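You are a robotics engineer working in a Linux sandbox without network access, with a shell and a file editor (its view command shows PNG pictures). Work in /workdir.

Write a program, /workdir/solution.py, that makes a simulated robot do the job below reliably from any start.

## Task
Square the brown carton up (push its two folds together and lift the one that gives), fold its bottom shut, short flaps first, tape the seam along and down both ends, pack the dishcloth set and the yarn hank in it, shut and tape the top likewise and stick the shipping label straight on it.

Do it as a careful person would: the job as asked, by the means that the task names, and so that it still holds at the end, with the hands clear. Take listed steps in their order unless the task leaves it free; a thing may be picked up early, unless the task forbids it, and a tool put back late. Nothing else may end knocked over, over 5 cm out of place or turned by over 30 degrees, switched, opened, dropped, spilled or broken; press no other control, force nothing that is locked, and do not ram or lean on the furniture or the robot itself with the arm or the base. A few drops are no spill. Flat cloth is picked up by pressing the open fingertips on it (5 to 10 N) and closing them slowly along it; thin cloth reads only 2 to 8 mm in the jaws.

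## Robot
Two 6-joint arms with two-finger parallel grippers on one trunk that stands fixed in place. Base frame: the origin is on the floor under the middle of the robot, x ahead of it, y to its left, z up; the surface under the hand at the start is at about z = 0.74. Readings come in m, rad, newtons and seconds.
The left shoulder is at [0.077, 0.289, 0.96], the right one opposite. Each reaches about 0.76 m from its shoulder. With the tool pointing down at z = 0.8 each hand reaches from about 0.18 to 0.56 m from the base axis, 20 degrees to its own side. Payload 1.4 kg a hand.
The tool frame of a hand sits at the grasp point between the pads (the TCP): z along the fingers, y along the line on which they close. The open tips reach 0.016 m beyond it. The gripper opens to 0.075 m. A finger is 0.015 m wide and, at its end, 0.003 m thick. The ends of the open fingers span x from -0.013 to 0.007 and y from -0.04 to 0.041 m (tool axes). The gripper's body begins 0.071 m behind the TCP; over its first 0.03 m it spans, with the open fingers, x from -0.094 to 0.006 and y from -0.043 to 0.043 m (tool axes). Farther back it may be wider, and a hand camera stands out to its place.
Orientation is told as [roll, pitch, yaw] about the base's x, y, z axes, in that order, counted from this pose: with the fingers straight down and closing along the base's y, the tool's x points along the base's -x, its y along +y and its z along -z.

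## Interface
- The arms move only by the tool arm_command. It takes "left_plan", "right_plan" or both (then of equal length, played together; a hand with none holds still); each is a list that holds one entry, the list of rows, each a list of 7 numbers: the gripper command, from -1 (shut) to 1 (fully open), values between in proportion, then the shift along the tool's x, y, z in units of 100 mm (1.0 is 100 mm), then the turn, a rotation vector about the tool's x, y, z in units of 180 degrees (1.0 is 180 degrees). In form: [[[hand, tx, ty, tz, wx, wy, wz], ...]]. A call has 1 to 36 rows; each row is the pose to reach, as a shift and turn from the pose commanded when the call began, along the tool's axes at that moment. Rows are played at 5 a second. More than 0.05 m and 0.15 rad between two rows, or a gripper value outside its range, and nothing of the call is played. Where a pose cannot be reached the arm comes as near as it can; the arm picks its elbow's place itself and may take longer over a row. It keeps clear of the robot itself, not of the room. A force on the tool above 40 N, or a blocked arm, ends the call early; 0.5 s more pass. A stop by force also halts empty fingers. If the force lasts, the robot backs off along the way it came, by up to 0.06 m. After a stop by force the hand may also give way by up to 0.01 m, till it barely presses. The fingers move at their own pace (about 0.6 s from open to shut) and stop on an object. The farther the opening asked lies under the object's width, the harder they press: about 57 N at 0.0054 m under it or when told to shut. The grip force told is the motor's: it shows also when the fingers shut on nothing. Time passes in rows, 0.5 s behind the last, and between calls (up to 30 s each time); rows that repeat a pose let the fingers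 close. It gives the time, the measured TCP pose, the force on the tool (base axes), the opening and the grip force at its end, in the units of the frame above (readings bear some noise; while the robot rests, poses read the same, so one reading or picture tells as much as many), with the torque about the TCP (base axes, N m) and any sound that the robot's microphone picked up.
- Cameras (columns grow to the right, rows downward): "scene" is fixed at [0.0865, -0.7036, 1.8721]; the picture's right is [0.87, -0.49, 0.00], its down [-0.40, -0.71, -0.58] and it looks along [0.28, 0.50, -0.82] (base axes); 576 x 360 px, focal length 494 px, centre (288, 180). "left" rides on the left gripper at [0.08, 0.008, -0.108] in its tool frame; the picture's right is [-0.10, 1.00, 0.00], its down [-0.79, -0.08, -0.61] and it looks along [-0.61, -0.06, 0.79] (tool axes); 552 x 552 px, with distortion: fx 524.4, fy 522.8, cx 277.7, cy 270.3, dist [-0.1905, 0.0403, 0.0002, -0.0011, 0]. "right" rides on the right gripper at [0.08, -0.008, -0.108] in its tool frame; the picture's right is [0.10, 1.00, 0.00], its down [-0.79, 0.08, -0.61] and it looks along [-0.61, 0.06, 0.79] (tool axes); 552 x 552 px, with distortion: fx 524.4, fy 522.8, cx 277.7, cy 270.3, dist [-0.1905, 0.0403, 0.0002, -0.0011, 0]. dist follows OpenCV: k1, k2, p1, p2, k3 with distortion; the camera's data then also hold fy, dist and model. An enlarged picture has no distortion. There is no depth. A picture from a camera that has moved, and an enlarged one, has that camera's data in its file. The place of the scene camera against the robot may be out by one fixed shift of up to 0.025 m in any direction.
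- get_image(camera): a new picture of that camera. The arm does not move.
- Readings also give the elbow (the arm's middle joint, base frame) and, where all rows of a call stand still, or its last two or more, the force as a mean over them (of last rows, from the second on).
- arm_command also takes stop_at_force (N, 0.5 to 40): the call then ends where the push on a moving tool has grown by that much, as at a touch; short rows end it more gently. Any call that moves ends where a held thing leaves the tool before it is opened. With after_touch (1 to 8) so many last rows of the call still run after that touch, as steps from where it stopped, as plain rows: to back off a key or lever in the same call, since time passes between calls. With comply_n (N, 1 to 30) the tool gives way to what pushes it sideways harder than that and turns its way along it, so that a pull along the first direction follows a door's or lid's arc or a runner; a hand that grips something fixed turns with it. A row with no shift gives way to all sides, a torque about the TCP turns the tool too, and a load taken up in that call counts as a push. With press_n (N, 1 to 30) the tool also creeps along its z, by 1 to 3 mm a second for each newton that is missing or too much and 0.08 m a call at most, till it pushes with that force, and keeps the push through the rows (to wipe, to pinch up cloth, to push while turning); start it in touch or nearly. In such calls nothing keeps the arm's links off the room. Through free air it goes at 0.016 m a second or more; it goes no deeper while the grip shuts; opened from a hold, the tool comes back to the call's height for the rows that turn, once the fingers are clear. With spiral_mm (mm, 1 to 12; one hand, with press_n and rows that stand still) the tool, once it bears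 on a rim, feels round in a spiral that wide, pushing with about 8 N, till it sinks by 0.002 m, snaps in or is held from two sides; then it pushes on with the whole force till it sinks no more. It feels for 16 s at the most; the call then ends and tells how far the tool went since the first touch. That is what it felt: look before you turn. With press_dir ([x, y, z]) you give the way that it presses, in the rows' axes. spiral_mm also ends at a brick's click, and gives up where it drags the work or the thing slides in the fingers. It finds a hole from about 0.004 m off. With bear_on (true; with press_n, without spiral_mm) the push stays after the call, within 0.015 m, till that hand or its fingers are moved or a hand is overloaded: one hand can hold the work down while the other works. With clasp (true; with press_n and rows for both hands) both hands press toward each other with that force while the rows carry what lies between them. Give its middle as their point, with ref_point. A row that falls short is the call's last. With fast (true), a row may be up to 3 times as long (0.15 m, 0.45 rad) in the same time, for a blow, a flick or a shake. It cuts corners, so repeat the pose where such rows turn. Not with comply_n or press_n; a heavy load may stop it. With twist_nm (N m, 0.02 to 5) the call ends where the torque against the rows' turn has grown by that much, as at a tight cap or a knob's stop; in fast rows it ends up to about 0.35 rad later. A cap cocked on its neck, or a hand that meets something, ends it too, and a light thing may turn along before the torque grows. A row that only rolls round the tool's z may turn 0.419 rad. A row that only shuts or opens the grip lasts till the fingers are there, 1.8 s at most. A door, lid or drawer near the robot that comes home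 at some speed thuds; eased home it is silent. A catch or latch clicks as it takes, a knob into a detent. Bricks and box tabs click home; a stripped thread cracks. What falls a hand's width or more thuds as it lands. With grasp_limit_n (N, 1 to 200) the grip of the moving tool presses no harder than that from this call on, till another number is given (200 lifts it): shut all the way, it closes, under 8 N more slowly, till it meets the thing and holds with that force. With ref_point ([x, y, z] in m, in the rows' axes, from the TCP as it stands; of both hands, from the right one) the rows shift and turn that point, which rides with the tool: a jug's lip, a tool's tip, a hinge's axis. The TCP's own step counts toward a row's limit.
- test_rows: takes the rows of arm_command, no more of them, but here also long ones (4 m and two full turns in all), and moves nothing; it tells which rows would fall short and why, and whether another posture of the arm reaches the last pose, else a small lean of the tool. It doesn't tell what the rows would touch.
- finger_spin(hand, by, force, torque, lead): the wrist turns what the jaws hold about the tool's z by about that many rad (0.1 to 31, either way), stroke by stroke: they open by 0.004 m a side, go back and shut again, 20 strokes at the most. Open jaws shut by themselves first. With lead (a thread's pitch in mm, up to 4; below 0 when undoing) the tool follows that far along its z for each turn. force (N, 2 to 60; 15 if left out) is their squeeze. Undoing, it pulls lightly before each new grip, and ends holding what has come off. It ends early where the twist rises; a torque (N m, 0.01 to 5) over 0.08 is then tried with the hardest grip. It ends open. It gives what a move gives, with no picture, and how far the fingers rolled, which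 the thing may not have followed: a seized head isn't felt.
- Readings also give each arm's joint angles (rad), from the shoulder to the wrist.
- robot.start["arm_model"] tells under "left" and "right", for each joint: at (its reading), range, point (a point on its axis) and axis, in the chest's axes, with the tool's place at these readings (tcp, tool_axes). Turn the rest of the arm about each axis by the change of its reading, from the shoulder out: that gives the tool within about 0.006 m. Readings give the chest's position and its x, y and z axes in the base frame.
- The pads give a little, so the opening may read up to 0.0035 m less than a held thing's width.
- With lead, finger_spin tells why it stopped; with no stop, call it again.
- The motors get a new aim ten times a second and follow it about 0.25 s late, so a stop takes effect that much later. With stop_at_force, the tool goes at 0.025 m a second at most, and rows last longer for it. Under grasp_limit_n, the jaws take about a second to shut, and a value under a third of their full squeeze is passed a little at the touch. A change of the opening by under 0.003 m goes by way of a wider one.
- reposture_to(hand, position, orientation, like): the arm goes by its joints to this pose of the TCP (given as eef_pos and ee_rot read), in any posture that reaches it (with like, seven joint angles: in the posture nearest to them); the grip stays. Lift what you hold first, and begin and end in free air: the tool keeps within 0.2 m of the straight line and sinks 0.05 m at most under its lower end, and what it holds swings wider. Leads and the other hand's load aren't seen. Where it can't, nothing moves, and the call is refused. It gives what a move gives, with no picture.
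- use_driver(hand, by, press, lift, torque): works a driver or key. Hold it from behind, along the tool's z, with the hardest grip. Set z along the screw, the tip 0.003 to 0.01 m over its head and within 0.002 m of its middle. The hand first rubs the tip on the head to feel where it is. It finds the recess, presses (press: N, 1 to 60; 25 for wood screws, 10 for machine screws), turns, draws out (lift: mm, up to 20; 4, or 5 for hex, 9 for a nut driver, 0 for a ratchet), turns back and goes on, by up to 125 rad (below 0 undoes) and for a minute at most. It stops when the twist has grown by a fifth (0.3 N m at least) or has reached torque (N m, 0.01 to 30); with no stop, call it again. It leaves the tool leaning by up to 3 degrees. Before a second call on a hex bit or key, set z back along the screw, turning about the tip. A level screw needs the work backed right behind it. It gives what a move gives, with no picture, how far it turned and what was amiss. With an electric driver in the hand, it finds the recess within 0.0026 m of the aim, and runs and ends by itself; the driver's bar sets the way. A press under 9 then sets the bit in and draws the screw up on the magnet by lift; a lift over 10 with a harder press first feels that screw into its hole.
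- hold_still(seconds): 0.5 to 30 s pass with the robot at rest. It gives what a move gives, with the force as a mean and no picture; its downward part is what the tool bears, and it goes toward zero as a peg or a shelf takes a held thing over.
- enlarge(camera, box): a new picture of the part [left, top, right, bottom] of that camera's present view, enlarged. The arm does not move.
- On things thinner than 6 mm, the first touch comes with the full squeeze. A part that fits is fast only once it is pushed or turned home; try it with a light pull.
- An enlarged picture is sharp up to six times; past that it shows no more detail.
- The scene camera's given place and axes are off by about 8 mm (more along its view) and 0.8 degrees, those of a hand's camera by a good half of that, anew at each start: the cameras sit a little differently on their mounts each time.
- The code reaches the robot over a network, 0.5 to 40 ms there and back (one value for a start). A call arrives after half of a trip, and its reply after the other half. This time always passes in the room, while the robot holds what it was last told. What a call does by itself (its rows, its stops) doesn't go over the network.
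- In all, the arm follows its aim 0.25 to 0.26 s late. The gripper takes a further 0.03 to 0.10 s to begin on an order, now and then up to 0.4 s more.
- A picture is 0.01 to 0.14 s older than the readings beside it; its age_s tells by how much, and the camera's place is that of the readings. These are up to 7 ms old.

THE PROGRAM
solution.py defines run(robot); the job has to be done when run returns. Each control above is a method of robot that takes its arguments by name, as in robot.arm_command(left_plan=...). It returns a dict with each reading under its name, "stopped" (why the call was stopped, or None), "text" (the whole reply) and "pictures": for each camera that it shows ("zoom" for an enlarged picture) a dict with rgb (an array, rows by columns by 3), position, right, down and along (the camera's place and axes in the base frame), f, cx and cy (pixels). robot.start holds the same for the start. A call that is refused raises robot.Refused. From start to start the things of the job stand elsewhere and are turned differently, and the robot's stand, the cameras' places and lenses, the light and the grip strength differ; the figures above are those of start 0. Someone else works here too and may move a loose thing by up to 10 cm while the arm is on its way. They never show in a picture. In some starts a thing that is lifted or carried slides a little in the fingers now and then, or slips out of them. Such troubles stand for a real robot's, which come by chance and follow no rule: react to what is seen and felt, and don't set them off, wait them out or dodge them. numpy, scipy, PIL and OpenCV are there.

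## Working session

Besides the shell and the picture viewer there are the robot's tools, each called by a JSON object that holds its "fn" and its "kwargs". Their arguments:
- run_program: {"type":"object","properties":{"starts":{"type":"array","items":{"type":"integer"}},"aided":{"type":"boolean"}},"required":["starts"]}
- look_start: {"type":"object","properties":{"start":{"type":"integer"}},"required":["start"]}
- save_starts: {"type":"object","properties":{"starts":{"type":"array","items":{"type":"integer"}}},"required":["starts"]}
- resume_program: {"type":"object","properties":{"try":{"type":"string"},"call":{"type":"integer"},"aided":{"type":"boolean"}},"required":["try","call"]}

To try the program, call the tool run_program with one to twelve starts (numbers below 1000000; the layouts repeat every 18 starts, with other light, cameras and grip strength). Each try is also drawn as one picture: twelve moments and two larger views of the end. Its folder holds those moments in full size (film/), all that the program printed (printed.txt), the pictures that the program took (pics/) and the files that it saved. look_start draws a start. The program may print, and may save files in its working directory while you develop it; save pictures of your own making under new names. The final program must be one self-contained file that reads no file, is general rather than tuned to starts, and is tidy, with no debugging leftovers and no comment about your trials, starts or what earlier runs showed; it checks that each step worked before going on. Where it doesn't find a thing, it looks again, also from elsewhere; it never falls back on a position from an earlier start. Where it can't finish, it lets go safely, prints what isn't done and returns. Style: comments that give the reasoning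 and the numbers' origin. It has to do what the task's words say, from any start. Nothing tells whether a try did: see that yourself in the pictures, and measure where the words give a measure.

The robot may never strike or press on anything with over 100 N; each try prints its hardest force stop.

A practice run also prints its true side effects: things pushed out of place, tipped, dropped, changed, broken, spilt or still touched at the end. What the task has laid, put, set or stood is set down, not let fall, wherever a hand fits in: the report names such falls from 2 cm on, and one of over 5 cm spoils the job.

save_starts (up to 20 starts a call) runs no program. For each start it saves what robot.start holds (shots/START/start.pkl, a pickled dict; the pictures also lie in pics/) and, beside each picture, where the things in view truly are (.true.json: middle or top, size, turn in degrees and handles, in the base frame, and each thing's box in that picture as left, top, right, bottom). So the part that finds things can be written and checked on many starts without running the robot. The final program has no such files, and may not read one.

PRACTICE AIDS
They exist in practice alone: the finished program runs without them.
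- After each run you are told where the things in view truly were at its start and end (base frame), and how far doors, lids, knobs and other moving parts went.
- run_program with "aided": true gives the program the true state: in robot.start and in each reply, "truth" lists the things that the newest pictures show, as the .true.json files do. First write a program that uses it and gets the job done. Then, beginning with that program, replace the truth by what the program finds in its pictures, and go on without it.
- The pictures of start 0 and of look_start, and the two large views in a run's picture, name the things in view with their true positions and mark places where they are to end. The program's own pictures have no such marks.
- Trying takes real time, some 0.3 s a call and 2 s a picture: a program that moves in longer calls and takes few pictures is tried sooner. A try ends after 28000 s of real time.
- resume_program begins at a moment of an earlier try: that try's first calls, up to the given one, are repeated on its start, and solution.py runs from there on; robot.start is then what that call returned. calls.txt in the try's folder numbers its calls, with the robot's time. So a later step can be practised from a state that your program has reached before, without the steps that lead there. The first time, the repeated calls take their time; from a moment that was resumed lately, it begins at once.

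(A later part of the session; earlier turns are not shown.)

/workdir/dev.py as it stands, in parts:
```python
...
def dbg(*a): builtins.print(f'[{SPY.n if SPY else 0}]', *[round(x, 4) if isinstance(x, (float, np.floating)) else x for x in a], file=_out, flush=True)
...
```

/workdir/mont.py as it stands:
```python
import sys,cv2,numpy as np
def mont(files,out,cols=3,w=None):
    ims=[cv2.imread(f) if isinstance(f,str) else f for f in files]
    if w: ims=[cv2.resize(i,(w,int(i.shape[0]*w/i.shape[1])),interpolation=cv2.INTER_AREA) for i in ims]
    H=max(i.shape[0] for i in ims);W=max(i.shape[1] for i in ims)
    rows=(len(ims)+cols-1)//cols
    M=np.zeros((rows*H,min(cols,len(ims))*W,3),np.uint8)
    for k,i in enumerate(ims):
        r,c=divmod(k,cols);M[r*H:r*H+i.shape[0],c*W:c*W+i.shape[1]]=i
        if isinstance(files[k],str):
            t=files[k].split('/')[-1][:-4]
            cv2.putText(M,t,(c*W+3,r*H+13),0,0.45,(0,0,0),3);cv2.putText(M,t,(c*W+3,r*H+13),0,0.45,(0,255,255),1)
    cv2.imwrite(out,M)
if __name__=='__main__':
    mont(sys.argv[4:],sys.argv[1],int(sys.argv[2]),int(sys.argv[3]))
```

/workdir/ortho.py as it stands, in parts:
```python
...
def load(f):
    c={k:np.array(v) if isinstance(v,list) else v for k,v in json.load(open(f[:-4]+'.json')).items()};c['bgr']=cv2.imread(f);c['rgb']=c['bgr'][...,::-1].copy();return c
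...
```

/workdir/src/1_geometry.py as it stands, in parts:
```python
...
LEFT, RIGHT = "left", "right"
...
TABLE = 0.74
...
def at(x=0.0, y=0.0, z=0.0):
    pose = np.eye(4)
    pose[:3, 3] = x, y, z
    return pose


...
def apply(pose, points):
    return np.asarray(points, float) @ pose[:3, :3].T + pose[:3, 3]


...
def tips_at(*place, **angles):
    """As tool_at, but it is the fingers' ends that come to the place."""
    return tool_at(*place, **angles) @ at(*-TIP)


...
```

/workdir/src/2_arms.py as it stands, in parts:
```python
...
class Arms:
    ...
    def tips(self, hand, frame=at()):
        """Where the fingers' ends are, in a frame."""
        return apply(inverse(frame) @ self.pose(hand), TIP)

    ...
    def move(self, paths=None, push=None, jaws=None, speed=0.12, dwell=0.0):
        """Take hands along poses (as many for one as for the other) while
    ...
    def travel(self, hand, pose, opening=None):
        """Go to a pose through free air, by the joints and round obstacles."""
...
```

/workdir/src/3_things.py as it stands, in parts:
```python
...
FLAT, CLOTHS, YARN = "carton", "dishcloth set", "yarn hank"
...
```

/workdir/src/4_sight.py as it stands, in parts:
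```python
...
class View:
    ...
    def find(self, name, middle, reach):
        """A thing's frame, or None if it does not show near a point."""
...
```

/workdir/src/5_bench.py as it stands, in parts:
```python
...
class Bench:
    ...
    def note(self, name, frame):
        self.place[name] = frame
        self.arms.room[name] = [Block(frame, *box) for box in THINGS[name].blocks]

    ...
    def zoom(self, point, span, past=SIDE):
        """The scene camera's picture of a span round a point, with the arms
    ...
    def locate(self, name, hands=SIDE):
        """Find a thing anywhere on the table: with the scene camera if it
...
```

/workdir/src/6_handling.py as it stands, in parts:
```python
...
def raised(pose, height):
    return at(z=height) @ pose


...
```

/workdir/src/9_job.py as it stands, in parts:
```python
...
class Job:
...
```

```bash
cd /workdir && cat src/7_carton.py src/9_job.py dev.py build.py
```

```text
# ------------------------------------------------- shaping and moving the carton

def along(frame, x=0.0, y=0.0, z=0.0):
    """A force given in a frame's axes."""
    return frame[:3, :3] @ (x, y, z)


def each(value_of):
    return {hand: value_of(hand) for hand in SIDE}


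class Carton:
    """Squares the carton up, turns it, and folds its flaps."""

    def __init__(self, arms, bench):
        self.arms, self.bench = arms, bench

    # ---- while it is flat

    def slide(self, goal):
        """Slide the flat carton toward a frame under both hands' fingertips,
        whose pads hold better on it than it does on the table."""
        arms, middle = self.arms, at(y=-BROAD / 2)
        start = self.bench.carton @ middle
        turn = wrap(yaw_of(goal) - yaw_of(start))
        share = 1 / np.ceil(abs(turn) / 60 + 1e-6)  # more would cross the arms
        end = blend(start, goal @ middle, share)

        def poses(hand, lean):
            spot = apply(rz(-yaw_of(start) - share * turn / 2), (0, 0.1 * SIDE[hand], 0.009))
            places = [apply(blend(start, end, s), spot) for s in np.linspace(0, 1, 6)]
            heading = bearing(hand, places[3]) / 2
            return [tips_at(*p, heading=heading, lean=lean, roll=-20 * SIDE[hand])
                    for p in places]

        paths = {}
        for hand in SIDE:
            lean, = arms.choose(hand, product(range(0, 41, 10)), partial(poses, hand),
                                0, (FLAT, "table", "arm"), lambda lean: lean / 200)
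            paths[hand] = poses(hand, lean)
            arms.travel(hand, raised(paths[hand][0], 0.05), 0)
        press = each(lambda hand: (0, 0, -5))
        arms.move(each(lambda hand: paths[hand][0]), press, speed=0.06, dwell=0.2)
        arms.move(paths, press, speed=0.05, dwell=0.4)
        arms.move(push=each(lambda hand: 0.0))
        arms.move(each(lambda hand: raised(paths[hand][-1], 0.07)))
        self.bench.note(FLAT, end @ inverse(middle))

    @staticmethod
    def at_left_fold(frame, heading, roll, back=0.0, height=0.002):
        """The shut left fingers, laid so far over that only their very end
        meets the fold. It then bears on the lower layer, as it must: pushed
        on the upper one, the carton is only pressed flatter."""
        return frame @ tips_at(0, LONG / 2 + 0.002 + back, height, heading=heading, roll=-roll)

    @staticmethod
    def at_right_fold(frame, lean, angle, back=0.0, rise=0.0):
        """The shut right fingers, upright beside the fold that gives."""
        _, y, z = apply(at(y=-LONG / 2) @ rx(-angle), (0, -BROAD, 0))
        return frame @ tips_at(0, y - 0.004 - back, max(z - 0.005, 0.002) + rise, lean=lean)

    @staticmethod
    def astride_right_fold(frame, lean, angle, back=0.0, rise=0.0):
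        """The right fingers, 0.05 m open, one on either side of that fold."""
        _, y, z = apply(at(y=-LONG / 2) @ rx(-angle), (0, -BROAD, 0))
        return (frame @ tips_at(0, y - 0.005 - back, z - 0.018 + rise, lean=lean, roll=30)
                @ at(y=0.025))

    def _stop_left_fold(self, frame):
        """Bring the left fingers over the left fold; returns their poses."""
        def poses(*option):
            return [self.at_left_fold(frame, *option, back) for back in (0, 0.025)]
        option = self.arms.choose(LEFT, product((0, 15, -15), (50,)), poses, 0,
                                  (FLAT, "table", "arm"), lambda heading, _: abs(heading) / 100)
        left = partial(self.at_left_fold, frame, *option)
        self.arms.travel(LEFT, left(0.025, 0.06), 0)
        return left

    def push_folds_together(self):
        """Squeeze the flat carton between its folds and lift the right one."""
        arms, frame = self.arms, self.bench.carton
        left = self._stop_left_fold(frame)
        lean, = arms.choose(
            RIGHT, product(range(0, 41, 5)),
            lambda lean: [self.at_right_fold(frame, lean, a, 0.02) for a in (0, 30, 75)],
            0, (FLAT, "table"), lambda lean: lean / 100)
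        right = partial(self.at_right_fold, frame, lean)
        arms.travel(RIGHT, right(0, 0.02, 0.06), 0)
        arms.move({LEFT: left(0.025), RIGHT: right(0, 0.02)},
                  each(lambda hand: (0, 0, -1.5)), speed=0.05)
        dbg('table', arms.tips(LEFT, frame), arms.tips(RIGHT, frame))  # dev

        def squeeze(angle, force, speed=0.04, dwell=0.0):
            """Returns the angle that the span between the folds stands for."""
            diagonal = apply(rx(-angle), (0, BROAD, 0)) + (0, LONG, 0)
            _, y, z = force * diagonal / length(diagonal)
            arms.move({LEFT: left(), RIGHT: right(angle)},
                      {LEFT: along(frame, 0, -y, -1), RIGHT: along(frame, 0, y, z)},
                      speed=speed, dwell=dwell)
            span = arms.tips(LEFT, frame) - arms.tips(RIGHT, frame)
            dbg('sq', angle, force, 'span', length(span), arms.tips(LEFT, frame), arms.tips(RIGHT, frame), arms.reply['left_force'][1], arms.reply['right_force'][1], true().split('wall')[1][:4])  # dev
            return length(span)

        arms.move({LEFT: left(), RIGHT: right(0)}, speed=0.025)
        self.bench.zoom(frame[:3, 3], .5)  # dev
        flat = squeeze(2, 6)
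        squeeze(8, 14, 0.02)
        # Lifted first, the fold keeps the stored push from flinging it open.
        for force in (18, 21, 24, 27, 30):
            if squeeze(22, force, dwell=0.4) < flat - 0.014:
                break
        # The creases' torque stays about the same while the lever grows.
        for angle, force in ((30, 14), (40, 9), (55, 6), (75, 4)):
            squeeze(angle, force)
        squeeze(75, 3, dwell=3)
        arms.move({LEFT: left(), RIGHT: [right(a) for a in (60, 45, 30)]}, speed=0.06)
        arms.move({LEFT: [left(0.02, 0.005), left(0.03, 0.06)],
                   RIGHT: [right(30, 0.025), right(30, 0.03, 0.08)]}, speed=0.08)
        self.bench.note_carton(frame, tube(45))

    def fold_over(self, angle):
        """Board springs back by about a third, so the end walls are pushed as
        far past square as they go (135 degrees), and held till they have set."""
        arms, frame = self.arms, self.bench.carton
        left = self._stop_left_fold(frame)
        lean, = arms.choose(
            RIGHT, product(range(0, 41, 5)),
            lambda lean: [self.astride_right_fold(frame, lean, a, rise=0.02)
                          for a in (angle, 90, 120, 145)],
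            0.05, (FLAT, "table", "arm"), lambda lean: lean / 50)
        right = partial(self.astride_right_fold, frame, lean)
        arms.travel(RIGHT, right(angle, 0.015, 0.06), 0.05)
        arms.move({LEFT: [left(0.025), left()],
                   RIGHT: [right(angle, 0.015, 0.01), right(angle, 0.005)]}, speed=0.05)
        arms.move({RIGHT: [right(a) for a in np.linspace(angle, 92, 5)]},
                  {LEFT: along(frame, 0, -3, -1), RIGHT: along(frame, 0, 3, -1)}, speed=0.05)
        arms.move({RIGHT: [right(100), right(110)]}, {RIGHT: along(frame, 0, 3, -6)}, speed=0.05)
        self.bench.zoom(frame[:3, 3], .5); dbg('110', true())  # dev
        # From here the push goes down into the table, and the left hand is in
        # the wall's way.
        arms.move({LEFT: [left(0.03, 0.01), left(0.11, 0.06)]})
        arms.move({RIGHT: [right(a) for a in (120, 130, 140)]}, {RIGHT: (0, 0, -5)},
                  speed=0.05, dwell=7)
        dbg('140', true())  # dev
        arms.move({RIGHT: [right(a, 0, 0.005) for a in np.linspace(130, 86, 5)]}, speed=0.06)
        arms.move({RIGHT: [right(86, 0.012, 0.02), right(86, 0.03, 0.06)]}, speed=0.08)
        self.bench.note_carton(frame, tube(88))

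    # ---- once it is square

    def carry(self, goal, height, new_height=None, least_slant=50):
        """Clamp the carton between its end walls, at a height, and set it down
        at a frame. With a new height, which the clamped points are to end at,
        it also goes a quarter turn head over heels, away from the robot."""
        arms, start = self.arms, self.bench.carton
        tumble = 0 if new_height is None else 90
        lift = 0.02 if tumble else 0.008
        shares = np.linspace(0, 1, 10)

        def clamp(hand, slant, lean, camera, share, back=0.0, rise=0.0):
            angle = np.radians(share * tumble)
            # This keeps the edge that it rolls over at the table's level.
            z = height * np.cos(angle) + (new_height or 0) * np.sin(angle)
            middle = blend(start, goal, share) @ at(z=z + rise) @ ry(share * tumble)
            return middle @ from_end(hand, 0, END + back, 0, slant, lean, camera)

        def samples(hand, *option):
            return [clamp(hand, *option, *stage) for stage in (
                (0, 0.03), (0, 0, lift), (0.5, 0, lift), (1, 0, lift), (1, 0.035))]

        hold = {}
        for hand in SIDE:
            # With its camera outside, a hand's wedge needs a slant of 55 degrees.
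            options = [(slant, lean + tumble / 2, camera) for slant, lean, camera in product(
                range(least_slant, 66, 5), range(-30, 61, 5), (1, -1))
                if camera == 1 or slant >= 55]
            option = arms.choose(hand, options, partial(samples, hand), 0.06, (FLAT, "arm"),
                                 lambda slant, *_: abs(slant - 55) / 200)
            hold[hand] = partial(clamp, hand, *option)
            arms.travel(hand, hold[hand](0, 0.03, 0.01), 0.06)

        def stage(*stage):
            return each(lambda hand: hold[hand](*stage))

        def squeeze(shares):
            return each(lambda hand: [along(blend(start, goal, s), y=-7 * SIDE[hand])
                                      for s in shares])

        arms.move(stage(0, 0.012), speed=0.06)
        arms.move(stage(0), squeeze([0]), speed=0.025, dwell=0.2)
        span = length(arms.tips(LEFT) - arms.tips(RIGHT))
        dbg('clamp', span, arms.tips(LEFT, start), arms.tips(RIGHT, start))  # dev
        if abs(span - 2 * END) > 0.025:
            arms.move(stage(0, 0.035), speed=0.05)
            raise Setback("the hands did not meet the carton's end walls")
        arms.move(each(lambda hand: [hold[hand](s, 0, lift) for s in shares]),
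                  squeeze(shares), speed=0.06)
        arms.move(stage(1, 0, -0.003), squeeze([1]), speed=0.025)
        arms.move(each(lambda hand: [hold[hand](1, 0, -0.003), hold[hand](1, 0.035, 0.01)]),
                  speed=0.05)


# ------------------------------------------------------------------- the job

def lack(distance, wanted):
    return max(wanted - distance, 0)


class Job:
    def __init__(self, robot):
        self.arms = arms = Arms(robot)
        self.bench = bench = Bench(robot, arms)
        self.handling = Handling(arms, bench)
        self.carton = Carton(arms, bench)
        self.spot = self.flat_spot = None

    def steps(self):
        return [
            ("finding the things", self.bench.survey),
            ("making room", self.make_room),
            ("laying the flat carton ready", self.lay_ready),
            ("squaring the carton up", self.square_up),
            ("turning it bottom up", self.turn_bottom_up),
        ]

    def _air(self, points, names=(GUN, LABEL, "leaflet")):
        return min(block.distance(points).min()
                   for name in names for block in self.arms.room[name])

    def _choose_spot(self):
        """Where the carton is to be shut and taped: as near as the table, the
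        gun, the feeder and the leaflet allow to (0.42, -0.02), where both
        arms have the most to spare in their joints."""
        def cost(spot):
            point = spot[:3, 3]
            x, y, _ = point
            crowding = (lack(self._air(point, [GUN]), 0.16) + lack(self._air(point, [LABEL]), 0.2)
                        + lack(self._air(point, ["leaflet"]), 0.2)
                        + lack(x - self.bench.near_edge, 0.115))
            return 5 * crowding + np.hypot(x - 0.42, y + 0.02)
        spots = [on_table(x, y, np.degrees(np.arctan2(y, x))) for x, y in product(
            np.arange(0.36, 0.52, 0.01), np.arange(-0.12, 0.13, 0.01))]
        self.spot = min(spots, key=cost)

    def _choose_flat_spot(self):
        """Where the flat carton is to be opened: near the spot, with room for
        the right hand beside it."""
        outline = corners(np.r_[-TUBE:TUBE:7j], np.r_[FOLD:END:7j], (0,))

        def cost(frame):
            hand = self.carton.at_right_fold(frame, 10, 0, 0.02)
            gap = self.arms.gaps(RIGHT, joints_of(RIGHT, hand)[0], 0,
                                 (FLAT, CLOTHS, YARN, "table", "arm")).min()
            crowding = (lack(self._air(apply(frame, outline)), 0.025) + lack(gap, 0.02)
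                        + lack(frame[0, 3] - self.bench.near_edge, 0.1))
            return 8 * crowding + apart(frame, at(y=0.08) @ self.spot)
        self.flat_spot = min((on_table(x, y) for x, y in product(
            np.arange(0.34, 0.53, 0.015), np.arange(-0.05, 0.25, 0.015))), key=cost)

    def make_room(self):
        """Move the items out of the way of the carton and the left hand."""
        self._choose_spot()
        self._choose_flat_spot()
        dbg('spots', xy(self.spot), xy(self.flat_spot))  # dev
        needed = [Block(self.spot, (-0.14, -0.14, 0), (0.14, 0.14, 0.1)),
                  Block(self.flat_spot, (-TUBE, FOLD, 0), (TUBE, 0.18, 0.1)),
                  Block(self.flat_spot, (-0.02, 0, 0), (0.1, 0.27, 0.1))]
        plan = corners(np.r_[-0.095:0.095:7j], (-0.027, 0.027), (0,))
        for name in (CLOTHS, YARN):
            points = apply(self.bench.place[name], plan)
            if min(block.distance(points).min() for block in needed) < 0.01:
                self.handling.shift_item(name, needed)

    def lay_ready(self):
        for _ in range(6):
            self.bench.locate(FLAT)
            frame = self.bench.carton
            if apart(frame, self.flat_spot) < 0.02 and abs(yaw_of(frame)) < 6:
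                return
            self.carton.slide(self.flat_spot)
        raise Setback("the flat carton did not slide")

    def square_up(self):
        angle = 0
        for _ in range(5):
            if angle < 20:
                self.carton.push_folds_together()
            else:
                self.carton.fold_over(angle)
            angle, = self.bench.see_carton(tube, (45 if angle < 20 else 88,))
            if angle > 83:
                return
        raise Setback("the carton did not stay square")

    def turn_bottom_up(self):
        self.carton.carry(self.spot, HINGE, TUBE)
        self.bench.note_carton(self.spot, standing(BOTTOM_UP))
        self.bench.see_carton(partial(standing, BOTTOM_UP))


# ======================= dev harness (not part of the solution) ==============
import pickle, builtins, traceback, time, base64, zlib, io
np.set_printoptions(precision=3, suppress=True, linewidth=200)
_out = open('out.txt', 'w')
class Spy:
    def __init__(s, robot, n):
        s.r, s.n, s.start, s.Refused, s.truth, s.log, s.t = robot, n, robot.start, robot.Refused, {}, [], 0
        s.note('start', robot.start)
    def note(s, name, r):
        for t in r.get('truth') or []: s.truth[t['name'].replace('brown carton ', '')] = gauged(dict(t, n=s.n))
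        s.t = r.get('t', s.t)
        s.log.append((s.n, name, where(), {k: v for k, v in r.items() if k not in ('pictures', 'arm_model')}))
        for k, v in r.items():
            if 'out of reach' in k or (k in ('stopped', 'heard') and v): dbg('!!', where(), k[:22], str(v)[:130])
    def __getattr__(s, name):
        def call(**k):
            s.n += 1
            try: r = getattr(s.r, name)(**k)
            except s.Refused as e: dbg('REFUSED', name, where(), e); raise
            s.note(name, r); return r
        return call
JOB = None
def gauged(t):
    G = getattr(JOB, 'gauge', None)
    if G is not None:
        if 'centre' in t: t['centre'] = apply(G, t['centre']).round(3).tolist()
        if 'handles' in t: t['handles'] = apply(G, t['handles']).round(3).tolist()
        if t.get('yaw') is not None: t['yaw'] = round(float(t['yaw'] + yaw_of(G)), 1)
    return t
def find_gauge(job):
    P = [(t['handles'][0][:2] if 'handles' in t else t['centre'][:2], f[:2, 3]) for n, f in job.bench.place.items() if (t := SPY.truth.get({GUN: 'red tape gun', LABEL: 'shipping label', FLAT: 'brown carton'}.get(n, n)))]
    if len(P) < 2: return
    a, b = (np.array(P) @ (1, 1j)).T; w = np.vdot(a - a.mean(), b - b.mean()); w /= abs(w); s = b.mean() - w * a.mean(); job.gauge = at(s.real, s.imag) @ rz(np.degrees(np.angle(w)))
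    dbg('gauge', np.round(1000 * (b.mean() - a.mean())), np.degrees(np.angle(w)), 'res', (1000 * (b - w * a - s)).round())
    for t in SPY.truth.values(): gauged(t)
def where():
    return '>'.join(f'{f.name}:{f.lineno}' for f in traceback.extract_stack() if f.filename == traceback.extract_stack()[-1].filename and f.lineno < DEV0 and f.name not in ('_play', 'move', '_command'))[-70:]
SPY = None
def dbg(*a): builtins.print(f'[{SPY.n if SPY else 0}]', *[round(x, 4) if isinstance(x, (float, np.floating)) else x for x in a], file=_out, flush=True)
def xy(f): return None if f is None else (round(float(f[0, 3]), 3), round(float(f[1, 3]), 3), round(float(yaw_of(f)), 1))
def true(name='carton'):
    T = SPY.truth
    if name == 'carton':
        c = T.get('brown carton', {}); now = lambda k: round(T[k]['now']) if T.get(k, {}).get('n') == SPY.n else '-'
        m = [T[k]['centre'] for k in ('left wall', 'right wall') if T.get(k, {}).get('n') == SPY.n]
        mid = None if len(m) < 2 else (*np.mean(m, 0).round(3).tolist(), round(float(np.degrees(np.arctan2(m[1][0] - m[0][0], m[0][1] - m[1][1]))), 1))
        ws = [w for w in (now('left wall'), now('right wall')) if w != '-'] or ['-']
        return ('T ' + (f"mid{mid} " if mid else '') + (f"fw{c['centre']}{c['yaw']:.0f} t{c.get('tilt')} " if c.get('n') == SPY.n else '') + f"wall {ws[0]} " + ' '.join(e[0] + str([now(f'{k} {e} flap') for k in ('left', 'right', 'front', 'back')]).replace("'", '') for e in ('bottom', 'top'))).replace(', ', ',').replace('(0.', '(.').replace('[0.', '[.').replace(',0.', ',.')
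    t = T.get({'tape gun': 'red tape gun', 'label': 'shipping label'}.get(name, name))
    return t and ('T', t['handles'][0] if 'handles' in t else t['centre'], t['yaw'], t['tilt'], '' if t['n'] == SPY.n else 'old')
def snap(tag, view, *overlays, extra=None):
    im = view.rgb[..., ::-1].copy()
    for frame, shape in overlays:
        for p in shape: cv2.polylines(im, [cv2.convexHull(np.int32(np.clip(view.pixels(apply(frame, p)), -9999, 9999)))], True, (0, 255, 255), 1)
    cv2.imwrite(f'dbg_{SPY.n:03d}_{tag}.jpg', im)
    pickle.dump(dict(args=view.args, open=view.open > 0, extra=extra, truth=SPY.truth, n=SPY.n, reply=[l[3] for l in SPY.log if 'left_eef_pos' in l[3]][-1], frames=[o[0] for o in overlays]), open(f'dbg_{SPY.n:03d}_{tag}.pkl', 'wb'))
def _patch(cls, name):
    def deco(f):
        old = getattr(cls, name); setattr(cls, name, lambda s, *a, **k: f(old, s, *a, **k))
    return deco
@_patch(View, '__init__')
def _(old, s, p, *a):
    old(s, p, *a); s.rgb = p['rgb'].copy(); s.args = (p, np.copy(a[0]), a[1])
    if 'dist' in p:
        K = np.diag([p['f'], p['fy'], 1.]); K[:2, 2] = s.centre; s.rgb = cv2.undistort(s.rgb, K, np.array(p['dist'], float))
@_patch(View, 'find')
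def _(old, s, name, *a):
    f = old(s, name, *a); dbg('find', name, 'hand' if s.size[0] > 400 else 'scene', xy(f), str(true(name))[:75])
    snap('find_' + name[:4], s, *([(f, l[1]) for l in THINGS[name].looks] if f is not None else []), extra=(name, *a)); return f
_warned = set()
@_patch(Arms, '_command')
def _(old, s, hand, pose, push):
    q, m = s.solve(hand, pose)
    if m < -.002 and (SPY.n // 10, where(), hand) not in _warned: _warned.add((SPY.n // 10, where(), hand)); dbg('WARN reach', where(), hand, q.round(2), m)
    return old(s, hand, pose, push)
@_patch(Arms, '_route')
def _(old, s, hand, goal, opening):
    t = time.process_time(); r = old(s, hand, goal, opening); g = s.gaps(hand, r, opening)
    names = [n for n, b in s.room.items() for _ in b] + ['arm']; ends = s.gaps(hand, np.array([s.joints(hand), goal]), opening).min(0)
    bad = np.minimum(ends, .02) - g.min(0)
    if bad.max() > .006 or g.min() < 0: i = g.min(0).argmin(); dbg('WARN route', where(), hand, names[i], g.min(), 'ends', ends[i], len(r), time.process_time() - t)
    return r
@_patch(Arms, 'choose')
def _(old, s, hand, options, poses_of, opening=None, touching=(), *a, **k):
    t = time.process_time(); o = old(s, hand, options, poses_of, opening, touching, *a, **k); q = joints_of(hand, poses_of(*o))[0]; m = s.solve(hand, poses_of(*o))[1]; g = s.gaps(hand, q, opening, touching)
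    names = [n for n, b in s.room.items() if n not in touching for _ in b] + ['arm']
    dbg('WARN' if min(m.min() / .3, g.min() / AIR) < .15 else '', 'choose', where().split('>')[-1], hand[0], [round(float(v), 3) if np.ndim(v) == 0 else xy(v) for v in o], 'spare %.2f gap %.3f' % (m.min(), g.min()), names[g.reshape(-1, g.shape[-1]).min(0).argmin()], '%.1fs' % (time.process_time() - t)); return o
@_patch(Arms, '_play')
def _(old, s, commands, **o):
    import re
    w = where()
    if o or not (WATCH and re.search(WATCH[0], w)): return old(s, commands, **o)
    k = int(WATCH[1])
    for i in range(0, len(commands), k):
        try: old(s, commands[i:i + k])
        finally:
            b = JOB.bench
            for cam in WATCH[2:] or ['scene']:
                v = b.zoom(b.carton[:3, 3] + (0, 0, .1), .5, ()) if cam == 'scene' else b.look(cam)
                cv2.imwrite(f'w_{SPY.n:03d}.jpg', v.rgb[..., ::-1])
            dbg('w', w.split('>')[-1], *[f"{h[0]}{(1000 * s.tips(h, b.carton)).round().astype(int)}{np.round(s.reply[h + '_force']).astype(int)}".replace('  ', ' ').replace('  ', ' ') for h in SIDE], true())
class _P(pickle.Pickler):
    def persistent_id(s, o): return 'robot' if o is SPY else o.__name__ if isinstance(o, type) and globals().get(o.__name__) is o else None
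class _U(pickle.Unpickler):
    def persistent_load(s, k): return SPY if k == 'robot' else globals()[k]
def run(robot):
    global SPY, JOB
    if STATE:
        n, first, blob = pickle.loads(zlib.decompress(base64.b64decode(STATE))); SPY = Spy(robot, n)
        job = _U(io.BytesIO(blob)).load(); job.arms.reply = robot.start
    else: SPY = Spy(robot, 0); first = 0; job = Job(SPY)
    JOB = job
    try:
        for i, (what, step) in enumerate(job.steps()):
            if i < first or i > LAST: continue
            if i > first:
                SPY.hold_still(seconds=.5); f = io.BytesIO(); sc = job.bench.scene; keep = sc.__dict__; rp = job.arms.reply
                sc.__dict__ = {k: v for k, v in keep.items() if k != 'args' and np.size(v) < 99}; job.arms.reply = None; _P(f).dump(job); sc.__dict__ = keep; job.arms.reply = rp
                open(f'ck{i}', 'wb').write(base64.b64encode(zlib.compress(pickle.dumps((SPY.n, i, f.getvalue())))))
            dbg('== STEP', i, what, 't', SPY.t, 'cpu %.0f' % time.process_time())
            step()
            if i == 0: find_gauge(job)
        dbg('== DONE t', SPY.t, true())
    except Exception as e: dbg('== FAILED', repr(e), true(), '' if isinstance(e, Setback) else traceback.format_exc()[-900:])
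    finally: pickle.dump(SPY.log, open('log.pkl', 'wb'))
"""build.py final | build.py [last step] [checkpoint file]; lines ending in '# dev' are dropped from the final build"""
import sys,glob,os
src=''.join(open(f).read() for f in sorted(glob.glob('src/[0-9]_*.py')))
if sys.argv[1:]==['final']:
    src=''.join(l for l in src.splitlines(True) if not l.rstrip().endswith('# dev')).rstrip()+'\n'
else:
    last=int(sys.argv[1]) if len(sys.argv)>1 else 99
    src+=f"DEV0={src.count(chr(10))+1};LAST={last};WATCH={os.environ.get('W','').split()};STATE={open(sys.argv[2]).read() if len(sys.argv)>2 else None!r}\n"+open('dev.py').read()+(open(os.environ['X']).read() if 'X' in os.environ else '')
compile(src,'solution.py','exec');open('solution.py','w').write(src)
# static check: undefined globals and unknown attributes
import dis,builtins,types,ast,os,numpy,cv2
def walk(c):
    yield c
    for k in c.co_consts:
        if isinstance(k,types.CodeType): yield from walk(k)
top=compile(src,'solution.py','exec');ins=[(c,i) for c in walk(top) for i in dis.get_instructions(c)]
G={i.argval for c,i in ins if i.opname in('STORE_NAME','STORE_GLOBAL')}|set(dir(builtins))|{'__annotations__'}
from scipy.spatial.transform import Rotation
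from scipy.spatial import cKDTree
A=G|{i.argval for c,i in ins if i.opname=='STORE_ATTR'}|{n.target.id for n in ast.walk(ast.parse(src)) if isinstance(n,ast.AnnAssign)}
for o in (numpy,numpy.ndarray,numpy.linalg,numpy.random,numpy.random.Generator,cv2,dict,list,set,str,Rotation,cKDTree): A|=set(dir(o))
A|=set('arm_command reposture_to get_image enlarge hold_still test_rows Refused x fun detectAndCompute pt knnMatch queryIdx trainIdx dump'.split())
N=src.count('\n',0,src.find('DEV0=')) if 'DEV0=' in src else 1e9
for c,i in ins:
    if c.co_firstlineno<N and i.positions.lineno and i.positions.lineno<N and (i.opname in('LOAD_GLOBAL','LOAD_NAME') and i.argval not in G or i.opname in('LOAD_ATTR','LOAD_METHOD') and i.argval not in A): print('UNKNOWN',i.argval,c.co_name,i.positions.lineno)
```

View /workdir/start0/pics/000_scene.png

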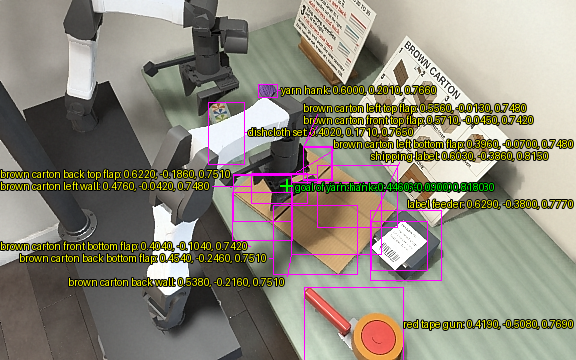

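```bash
cd /workdir && cat pr.sh w.sh last.sh ed.py lib.py; ls runs | tail -5; for r in runs/050*; do echo $r; tail -n 32 $r/out.txt | cut -c1-200; done
```

```text
#!/bin/bash
# pr.sh [grep regex] [width]: out.txt of all starts of the latest run (RUN=prefix to choose)
P=${RUN:-$(ls runs | sort -V | tail -1 | cut -d_ -f1)}
for d in $(ls -d runs/${P}* | sort -V); do echo "#### $d"; grep -E "${1:-.}" $d/out.txt | cut -c1-${2:-190}; done
#!/bin/bash
# w.sh cols width sed-range [glob]: montage of watch pictures of the latest run
R=${RUN:-$(ls -d runs/* | sort -V | tail -1)}; rm -f v/a.png
python3 mont.py v/a.png ${1:-4} ${2:-400} $(ls $R/${4:-w_*}.jpg | sed -n "${3:-p}")
#!/bin/bash
# montage of pictures of the latest run: last.sh cols width [pattern]
R=${RUN:-$(ls -d runs/* | sort -V | tail -1)}
python3 mont.py v/a.png ${1:-3} ${2:-0} $(ls $R/pics/*.png | grep -v '/000_' | grep -E "${3:-.}" | sort -V)
import glob
def _p(p): return glob.glob(f'/workdir/src/{p}_*.py')[0] if isinstance(p,int) else p
def sub(p,a,b,c=1):
    p=_p(p);s=open(p).read();assert a in s,(p,a);open(p,'w').write(s.replace(a,b,c))
def cut(p,a,b,new):
    p=_p(p);s=open(p).read();i=s.index(a);j=s.index(b,i) if b else len(s);open(p,'w').write(s[:i]+new+s[j:])
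def add(p,new): open(_p(p),'a').write(new)
"""dev: import the program's parts"""
import glob,json,pickle,os,sys
os.chdir('/workdir')
exec(''.join(open(f).read() for f in sorted(glob.glob('src/[0-9]_*.py'))))
from ortho import load
from mont import mont
np.set_printoptions(precision=3,suppress=True,linewidth=200)
def view(f,off=0,tint=None):
    p=load(f);v=View(p,np.zeros(3)+off,tint);v.bgr=p['bgr']
    if 'dist' in p:
        K=np.diag([p['f'],p['fy'],1.]);K[:2,2]=v.centre;v.bgr=cv2.undistort(v.bgr,K,p['dist'])
    return v
def draw(v,frame,shape,col=(0,255,255)):
    for p in shape: cv2.polylines(v.bgr,[cv2.convexHull(np.int32(np.clip(v.pixels(apply(frame,p)),-9999,9999)))],True,col,1)
def xy(f): return None if f is None else (round(float(f[0,3]),3),round(float(f[1,3]),3),round(float(yaw_of(f)),1))
def truth0(n):
    T={}
    for k in('scene','left','right'):
        for t in json.load(open(f'shots/{n}/pics/000_{k}.true.json'))['things']:T[t['name']]=t
    return T
def true_frame(T,thing):
    k={'carton':'brown carton','tape gun':'red tape gun','label':'shipping label'}.get(thing.name,thing.name)
    if k not in T: return None
    t=T[k]
    if thing.name=='tape gun': return on_table(*t['handles'][0][:2],t['yaw'])
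    return on_table(*t['centre'][:2],t['yaw']+(90 if thing.name in('carton','label') else 0))
def pview(f):
    d=pickle.load(open(f,'rb'));p=d['args'][0];v=View(*d['args']);v.open=np.float32(d['open']);v.bgr=p['rgb'][...,::-1].copy();v.d=d
    if 'dist' in p:
        K=np.diag([p['f'],p['fy'],1.]);K[:2,2]=v.centre;v.bgr=cv2.undistort(v.bgr,K,np.array(p['dist'],float))
    v.rgb=v.bgr[...,::-1].copy();return v
def dbg(*a,**k): pass
snap=true=dbg
048_start0
049_start0
049_start13
050_start0
050_start13
runs/050_start0
[87] find carton scene (0.482, -0.071, 20.0) T wall - b[-,-,-,-] t[-,-,-,-]
[88] find dishcloth set scene (0.399, 0.168, 80.0) ('T', [0.402, 0.171, 0.765], -100.0, 0, '')
[89] find dishcloth set scene (0.398, 0.168, 80.0) ('T', [0.402, 0.171, 0.765], -100.0, 0, '')
[90] find yarn hank scene (0.593, 0.198, 102.4) ('T', [0.6, 0.201, 0.766], -78.0, 0, '')
[91] find yarn hank scene (0.592, 0.197, 101.8) ('T', [0.6, 0.201, 0.766], -78.0, 0, '')
[93] find tape gun scene (0.373, -0.43, -75.4) ('T', [0.376, -0.423, 0.769], -74.0, 0, 'old')
[94] find tape gun scene (0.372, -0.429, -75.0) ('T', [0.376, -0.423, 0.769], -74.0, 0, 'old')
[95] find label scene (0.596, -0.385, 11.4) ('T', [0.603, -0.386, 0.815], -78.0, 0, '')
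[96] find label scene (0.596, -0.386, 11.1) ('T', [0.603, -0.386, 0.815], -78.0, 0, '')
[98] edge 0.27 leaflet (0.746, -0.141, -2.9) walls -0.77 0.57
[98] gauge (-6-2j) 0.1468 res [-0.+6.j  3.-1.j -2.-2.j  1.-4.j -2.+1.j]
[99] == STEP 1 making room t 154.8 cpu 15
[99] spots (0.42, -0.02, -2.7) (0.415, 0.055, 0.0)
[99]  choose _best_hold:1236 l [0.0, (0.0, 0.0, 180.0)] spare 0.39 gap 0.041 robot 0.1s
[101] find dishcloth set hand (0.398, 0.164, 79.0) ('T', [0.395, 0.169, 0.765], -99.9, 0, '')
[103] take dishcloth set 0.0542 [-0.002 -0.001 -0.   ] (0.398, 0.164, 79.0) ('T', [0.393, 0.17, 0.765], -99.9, 0, '')
[104]  choose shift_item:1313 l [(0.31, 0.37, -90.0)] spare 0.39 gap 0.050 robot 0.1s
[104] shift dishcloth set (0.398, 0.164, 79.0) (0.31, 0.37, -90.0) 0.224
[109] == STEP 2 laying the flat carton ready t 178.6 cpu 17
[110] find carton scene (0.482, -0.071, 20.0) T wall - b[-,-,-,-] t[-,-,-,-]
[110]  choose slide:1370 l [40.0] spare 0.75 gap 0.026 robot 0.0s
[111]  choose slide:1370 r [20.0] spare 0.89 gap 0.031 label 0.0s
[119] find carton scene (0.436, 0.043, 5.1) T wall 2 b[0,-,0,-] t[0,-,0,-]
[119]  choose slide:1370 l [10.0] spare 1.07 gap 0.031 robot 0.0s
[120]  choose slide:1370 r [0.0] spare 0.75 gap 0.031 robot 0.0s
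[128] find carton scene (0.432, 0.049, 2.6) T wall 2 b[0,-,0,0] t[0,-,0,-]
[129] == STEP 3 squaring the carton up t 235.6 cpu 21
[129]  choose _stop_left_fold:1405 l [15.0, 50.0] spare 0.69 gap 0.020 dishcloth set 0.0s
[130]  choose push_folds_together:1415 r [5.0] spare 0.42 gap 0.036 robot 0.0s
[132] table [-0.005  0.139 -0.   ] [-0.005 -0.284 -0.   ]
[133] !! square_up:1619>push_folds_together:1436 stopped stopped in row 5 (left hand): the force on the tool passed its limit at 40 N (the readings are from after the stop); the commanded
[133] == FAILED Setback('stopped in row 5 (left hand): the force on the tool passed its limit at 40 N (the readings are from after the stop); the commanded pose is now the measured one') T mid(.434,-0
runs/050_start13
[98] find tape gun scene (0.539, -0.241, -99.4) ('T', [0.543, -0.237, 0.769], -99.0, 0, 'old')
[99] find label scene (0.696, -0.282, -3.9) ('T', [0.699, -0.285, 0.815], -94.0, 0, '')
[100] find label scene (0.696, -0.283, -3.6) ('T', [0.699, -0.285, 0.815], -94.0, 0, '')
[102] edge 0.32 leaflet (0.77, 0.07, 11.3) walls -0.54 0.71
[102] gauge (-4-1j) 0.0706 res [-2.+6.j  0.-7.j  3.+2.j -1.-3.j -0.+3.j]
[103] == STEP 1 making room t 156.5 cpu 14
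[103] spots (0.44, -0.02, -2.6) (0.445, 0.115, 0.0)
[103]  choose _best_hold:1236 l [0.0, (0.0, 0.0, 180.0)] spare 0.32 gap 0.028 robot 0.0s
[105] find dishcloth set hand (0.465, 0.444, 71.0) ('T', [0.466, 0.447, 0.765], -108.9, 0, '')
[107] take dishcloth set 0.0542 [-0.001  0.002 -0.004] (0.465, 0.444, 71.0) ('T', [0.464, 0.448, 0.765], -107.9, 0, '')
[108]  choose shift_item:1313 l [(0.43, 0.46, 0.0)] spare 0.38 gap 0.031 robot 0.1s
[108] shift dishcloth set (0.465, 0.444, 71.0) (0.43, 0.46, 0.0) 0.0379
[113] == STEP 2 laying the flat carton ready t 176.7 cpu 16
[114] find carton scene (0.509, 0.144, 10.9) T wall 2 b[0,-,0,-] t[0,-,0,-]
[114]  choose slide:1370 l [10.0] spare 0.46 gap 0.031 robot 0.0s
[115]  choose slide:1370 r [40.0] spare 0.81 gap 0.030 robot 0.0s
[123] find carton scene (0.488, 0.14, 20.2) T wall 2 b[0,-,0,0] t[0,-,0,-]
[123]  choose slide:1370 l [10.0] spare 0.63 gap 0.032 robot 0.0s
[124]  choose slide:1370 r [40.0] spare 0.78 gap 0.030 robot 0.0s
[132] find carton scene (0.485, 0.13, 23.8) T wall 2 b[0,-,0,0] t[0,-,0,-]
[132]  choose slide:1370 l [10.0] spare 0.64 gap 0.032 robot 0.0s
[133]  choose slide:1370 r [40.0] spare 0.77 gap 0.030 robot 0.0s
[141] find carton scene (0.472, 0.118, 30.9) T wall 2 b[0,-,0,0] t[0,-,0,-]
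[141]  choose slide:1370 l [0.0] spare 0.30 gap 0.029 robot 0.0s
[142]  choose slide:1370 r [40.0] spare 0.75 gap 0.031 robot 0.0s
[150] find carton scene (0.469, 0.113, 35.0) T wall 2 b[0,-,0,0] t[0,-,0,-]
[150]  choose slide:1370 l [0.0] spare 0.31 gap 0.029 robot 0.0s
[151]  choose slide:1370 r [40.0] spare 0.74 gap 0.031 robot 0.0s
[159] find carton scene (0.463, 0.103, 37.4) T wall 2 b[0,-,0,0] t[0,-,0,-]
[159]  choose slide:1370 l [10.0] spare 0.76 gap 0.033 robot 0.0s
[160]  choose slide:1370 r [30.0] spare 0.91 gap 0.029 robot 0.0s
[165] == FAILED Setback('the flat carton did not slide') T wall 2 b[0,-,0,0] t[0,-,0,0] 
```

```bash
cd /workdir && rm -f v/a.png; python3 mont.py v/a.png 3 520 $(ls runs/050_start13/dbg_1[1-5]*cart*.jpg); python3 - <<'E'
import pickle,numpy as np
np.set_printoptions(precision=3,suppress=True,linewidth=200)
L=pickle.load(open('runs/050_start13/log.pkl','rb'))
for n,name,w,r in L:
    if 114<=n<=123 and 'left_eef_pos' in r: print(n,w[-25:],np.array(r['left_eef_pos']),r['left_force'],np.array(r['right_eef_pos']),r['right_force'])
L=pickle.load(open('runs/050_start0/log.pkl','rb'))
for n,name,w,r in L:
    if 129<=n<=134 and 'left_eef_pos' in r: print(n,w[-25:],np.array(r['left_eef_pos']),r['left_force'],np.array(r['right_eef_pos']),r['right_force'])
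print(L[-1][3]['text'][:900])
E
cat runs/050_start0/printed.txt | tail
```

```text
115 612>slide:1373>travel:497 [0.513 0.171 0.816] [-4.9, 0.8, -0.3] [ 0.205 -0.593  1.068] [-0.2, 1.2, -0.5]
116 612>slide:1373>travel:497 [0.514 0.171 0.816] [-1.8, 0.4, -1.3] [ 0.52  -0.041  0.814] [-2.5, -1.3, 0.5]
117 lay_ready:1612>slide:1375 [0.502 0.175 0.762] [-3.7, 1.5, 7.5] [ 0.515 -0.043  0.77 ] [-5.1, -3.8, 11.4]
118 lay_ready:1612>slide:1376 [0.474 0.159 0.762] [3.1, 1.9, 3.7] [ 0.431 -0.067  0.771] [1.6, 0.5, 5.5]
119 lay_ready:1612>slide:1377 [0.462 0.149 0.764] [3.3, -0.8, -0.3] [ 0.432 -0.066  0.772] [1.4, 0.0, 0.8]
120 lay_ready:1612>slide:1378 [0.454 0.148 0.831] [-1.2, 0.9, -1.2] [ 0.425 -0.07   0.832] [-0.7, -1.1, -1.0]
121 tand_back:1022>travel:497 [0.347 0.21  1.056] [1.2, 0.6, -0.6] [ 0.425 -0.07   0.832] [-0.3, -0.3, -1.3]
122 tand_back:1022>travel:497 [0.347 0.21  1.057] [0.1, 0.0, -1.6] [ 0.177 -0.586  1.062] [-0.2, 0.7, -0.9]
129  [0.341 0.208 1.068] [-0.1, 0.3, -1.1] [ 0.124 -0.477  1.073] [0.9, 0.1, 0.8]
130 left_fold:1408>travel:497 [0.42  0.2   0.806] [-0.3, -0.6, 0.9] [ 0.124 -0.477  1.072] [-0.2, -0.5, 1.0]
131 _together:1420>travel:497 [0.42  0.2   0.806] [1.0, -0.2, 0.2] [ 0.449 -0.231  0.816] [-2.3, -0.5, 0.0]
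132 >push_folds_together:1421 [0.417 0.2   0.745] [-2.7, -0.1, 2.7] [ 0.444 -0.231  0.756] [-1.1, -1.2, 3.2]
133 >push_folds_together:1436 [0.421 0.189 0.747] [0.3, 0.3, -0.5] [ 0.447 -0.22   0.758] [1.1, 0.7, -0.4]
t: 247.8
left_eef_pos: [0.4214, 0.1888, 0.7471]
left_ee_rot: [-0.824, -0.08, 0.33]
left_force: [0.3, 0.3, -0.5]
left_moment: [0.0, 0.0, 0.01]
left_gripper_width: 0.0003
left_grip_force: 0.1
left_joint angles: [-0.044, 0.763, 0.0, 2.094, -0.082, 0.812, 0.398]
left_elbow: [0.262, 0.3091, 1.1509]
right_eef_pos: [0.447, -0.2199, 0.7585]
right_ee_rot: [-0.033, -0.134, 0.038]
right_force: [1.1, 0.7, -0.4]
right_moment: [0.02, 0.0, -0.04]
right_gripper_width: 0.0
right_grip_force: 43.3
right_joint angles: [0.208, 0.768, 0.0, 1.669, 0.579, 1.627, 0.169]
right_elbow: [0.259, -0.2579, 1.1499]
left joints allow a turn about the tool's z of: [2.618, -1.571]
right joints allow a turn about the tool's z of: [1.92, -2.269]
chest position: [0.0001, -0.0001, 0.9601]
chest axes: [[1.0, 0.0, 0.0], [0.0, 1.0, 0.0], [0.0, 0.0, 1.0]]
stops so far: 1, the hardest at 40 N
stopped in row 5 (left hand): the force
```

View /workdir/v/a.png

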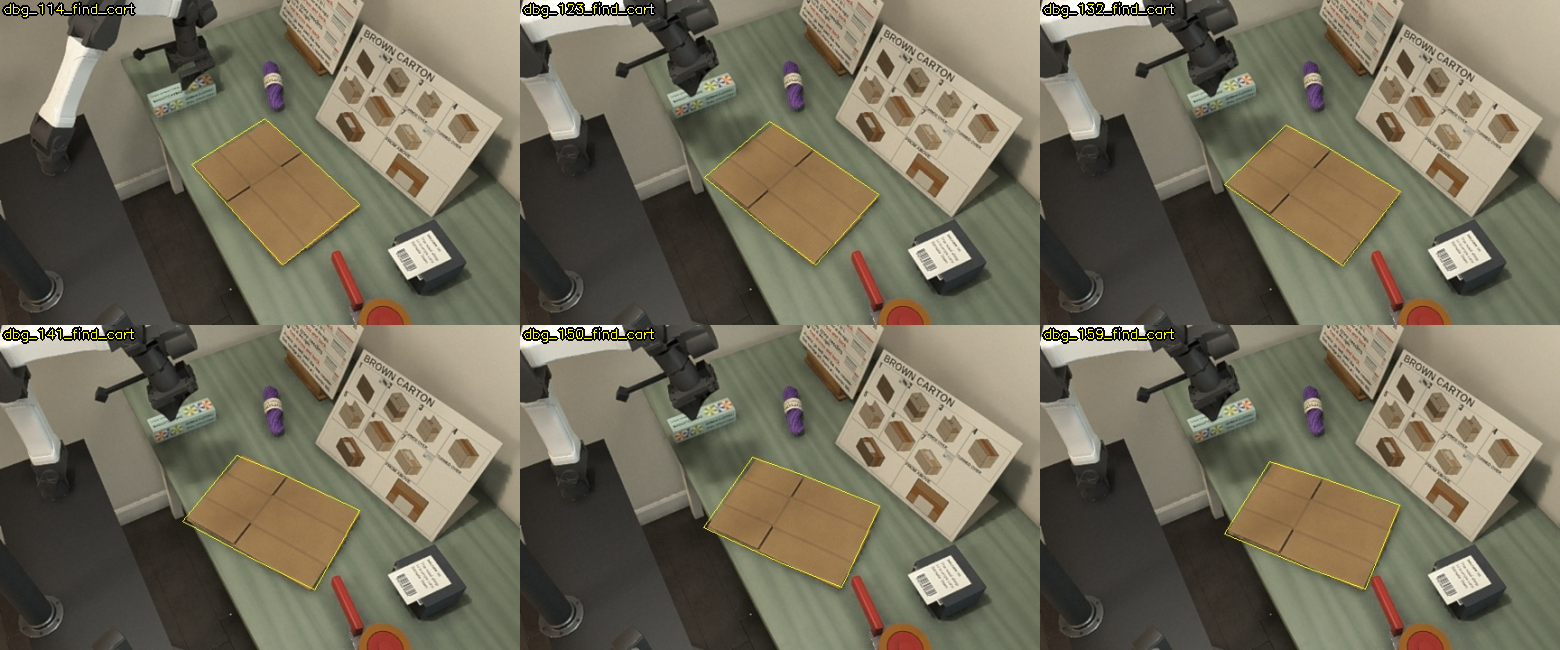

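```bash
cd /workdir && cat > exp/f1.py <<'E'
def lay_ready(self):
    arms,b=self.arms,self.bench
    b.locate(FLAT); way=1
    for lean,roll,spin,op,F in [(0,0,0,0,4),(0,20,0,0,4),(20,0,0,0,4),(40,0,0,0,4),(20,20,0,0,4),(40,20,0,0,4),(20,0,90,0,4),(40,0,90,0,4),(20,0,0,.07,4),(40,0,0,.07,4),(20,0,0,0,2),(20,0,0,0,8)]:
        p=apply(b.carton,(-.03,-.075,.009)); a=b.carton
        P=tips_at(*p,lean=lean,roll=roll,spin=spin)
        arms.travel(RIGHT,raised(P,.04),op)
        arms.move({RIGHT:P},{RIGHT:(0,0,-F)},speed=.06,dwell=.2); z=arms.tips(RIGHT)
        Q=at(y=.04*way)@P
        arms.move({RIGHT:Q},{RIGHT:(0,0,-F)},speed=.05,dwell=.2); z2=arms.tips(RIGHT); f=arms.reply['right_force']
        arms.move({RIGHT:raised(Q,.04)})
        v=b.zoom(p,.6); n=v.find(FLAT,p,.2); b.note(FLAT,n)
        dbg('EXP',lean,roll,spin,op,F,'z',z[2]-TABLE,'tip',(z2-z)[1]*way,'carton',(apply(n,(0,-.075,0))-apply(a,(0,-.075,0)))[1]*way,f); way=-way
Job.lay_ready=lay_ready
E
X=exp/f1.py python3 build.py 2 runs/050_start13/ck2; python3 - <<'E'
import pickle
L=pickle.load(open('/workdir/runs/050_start0/log.pkl','rb'))
for n,name,w,r in L[-4:]: print(n,r['left_grip_force'],r['left_gripper_width'],r['t'])
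E
```

```text
130 0.0 0.0003 239.5
131 0.1 0.0003 244.7
132 0.0 0.0003 246.4
133 0.1 0.0003 247.8
```

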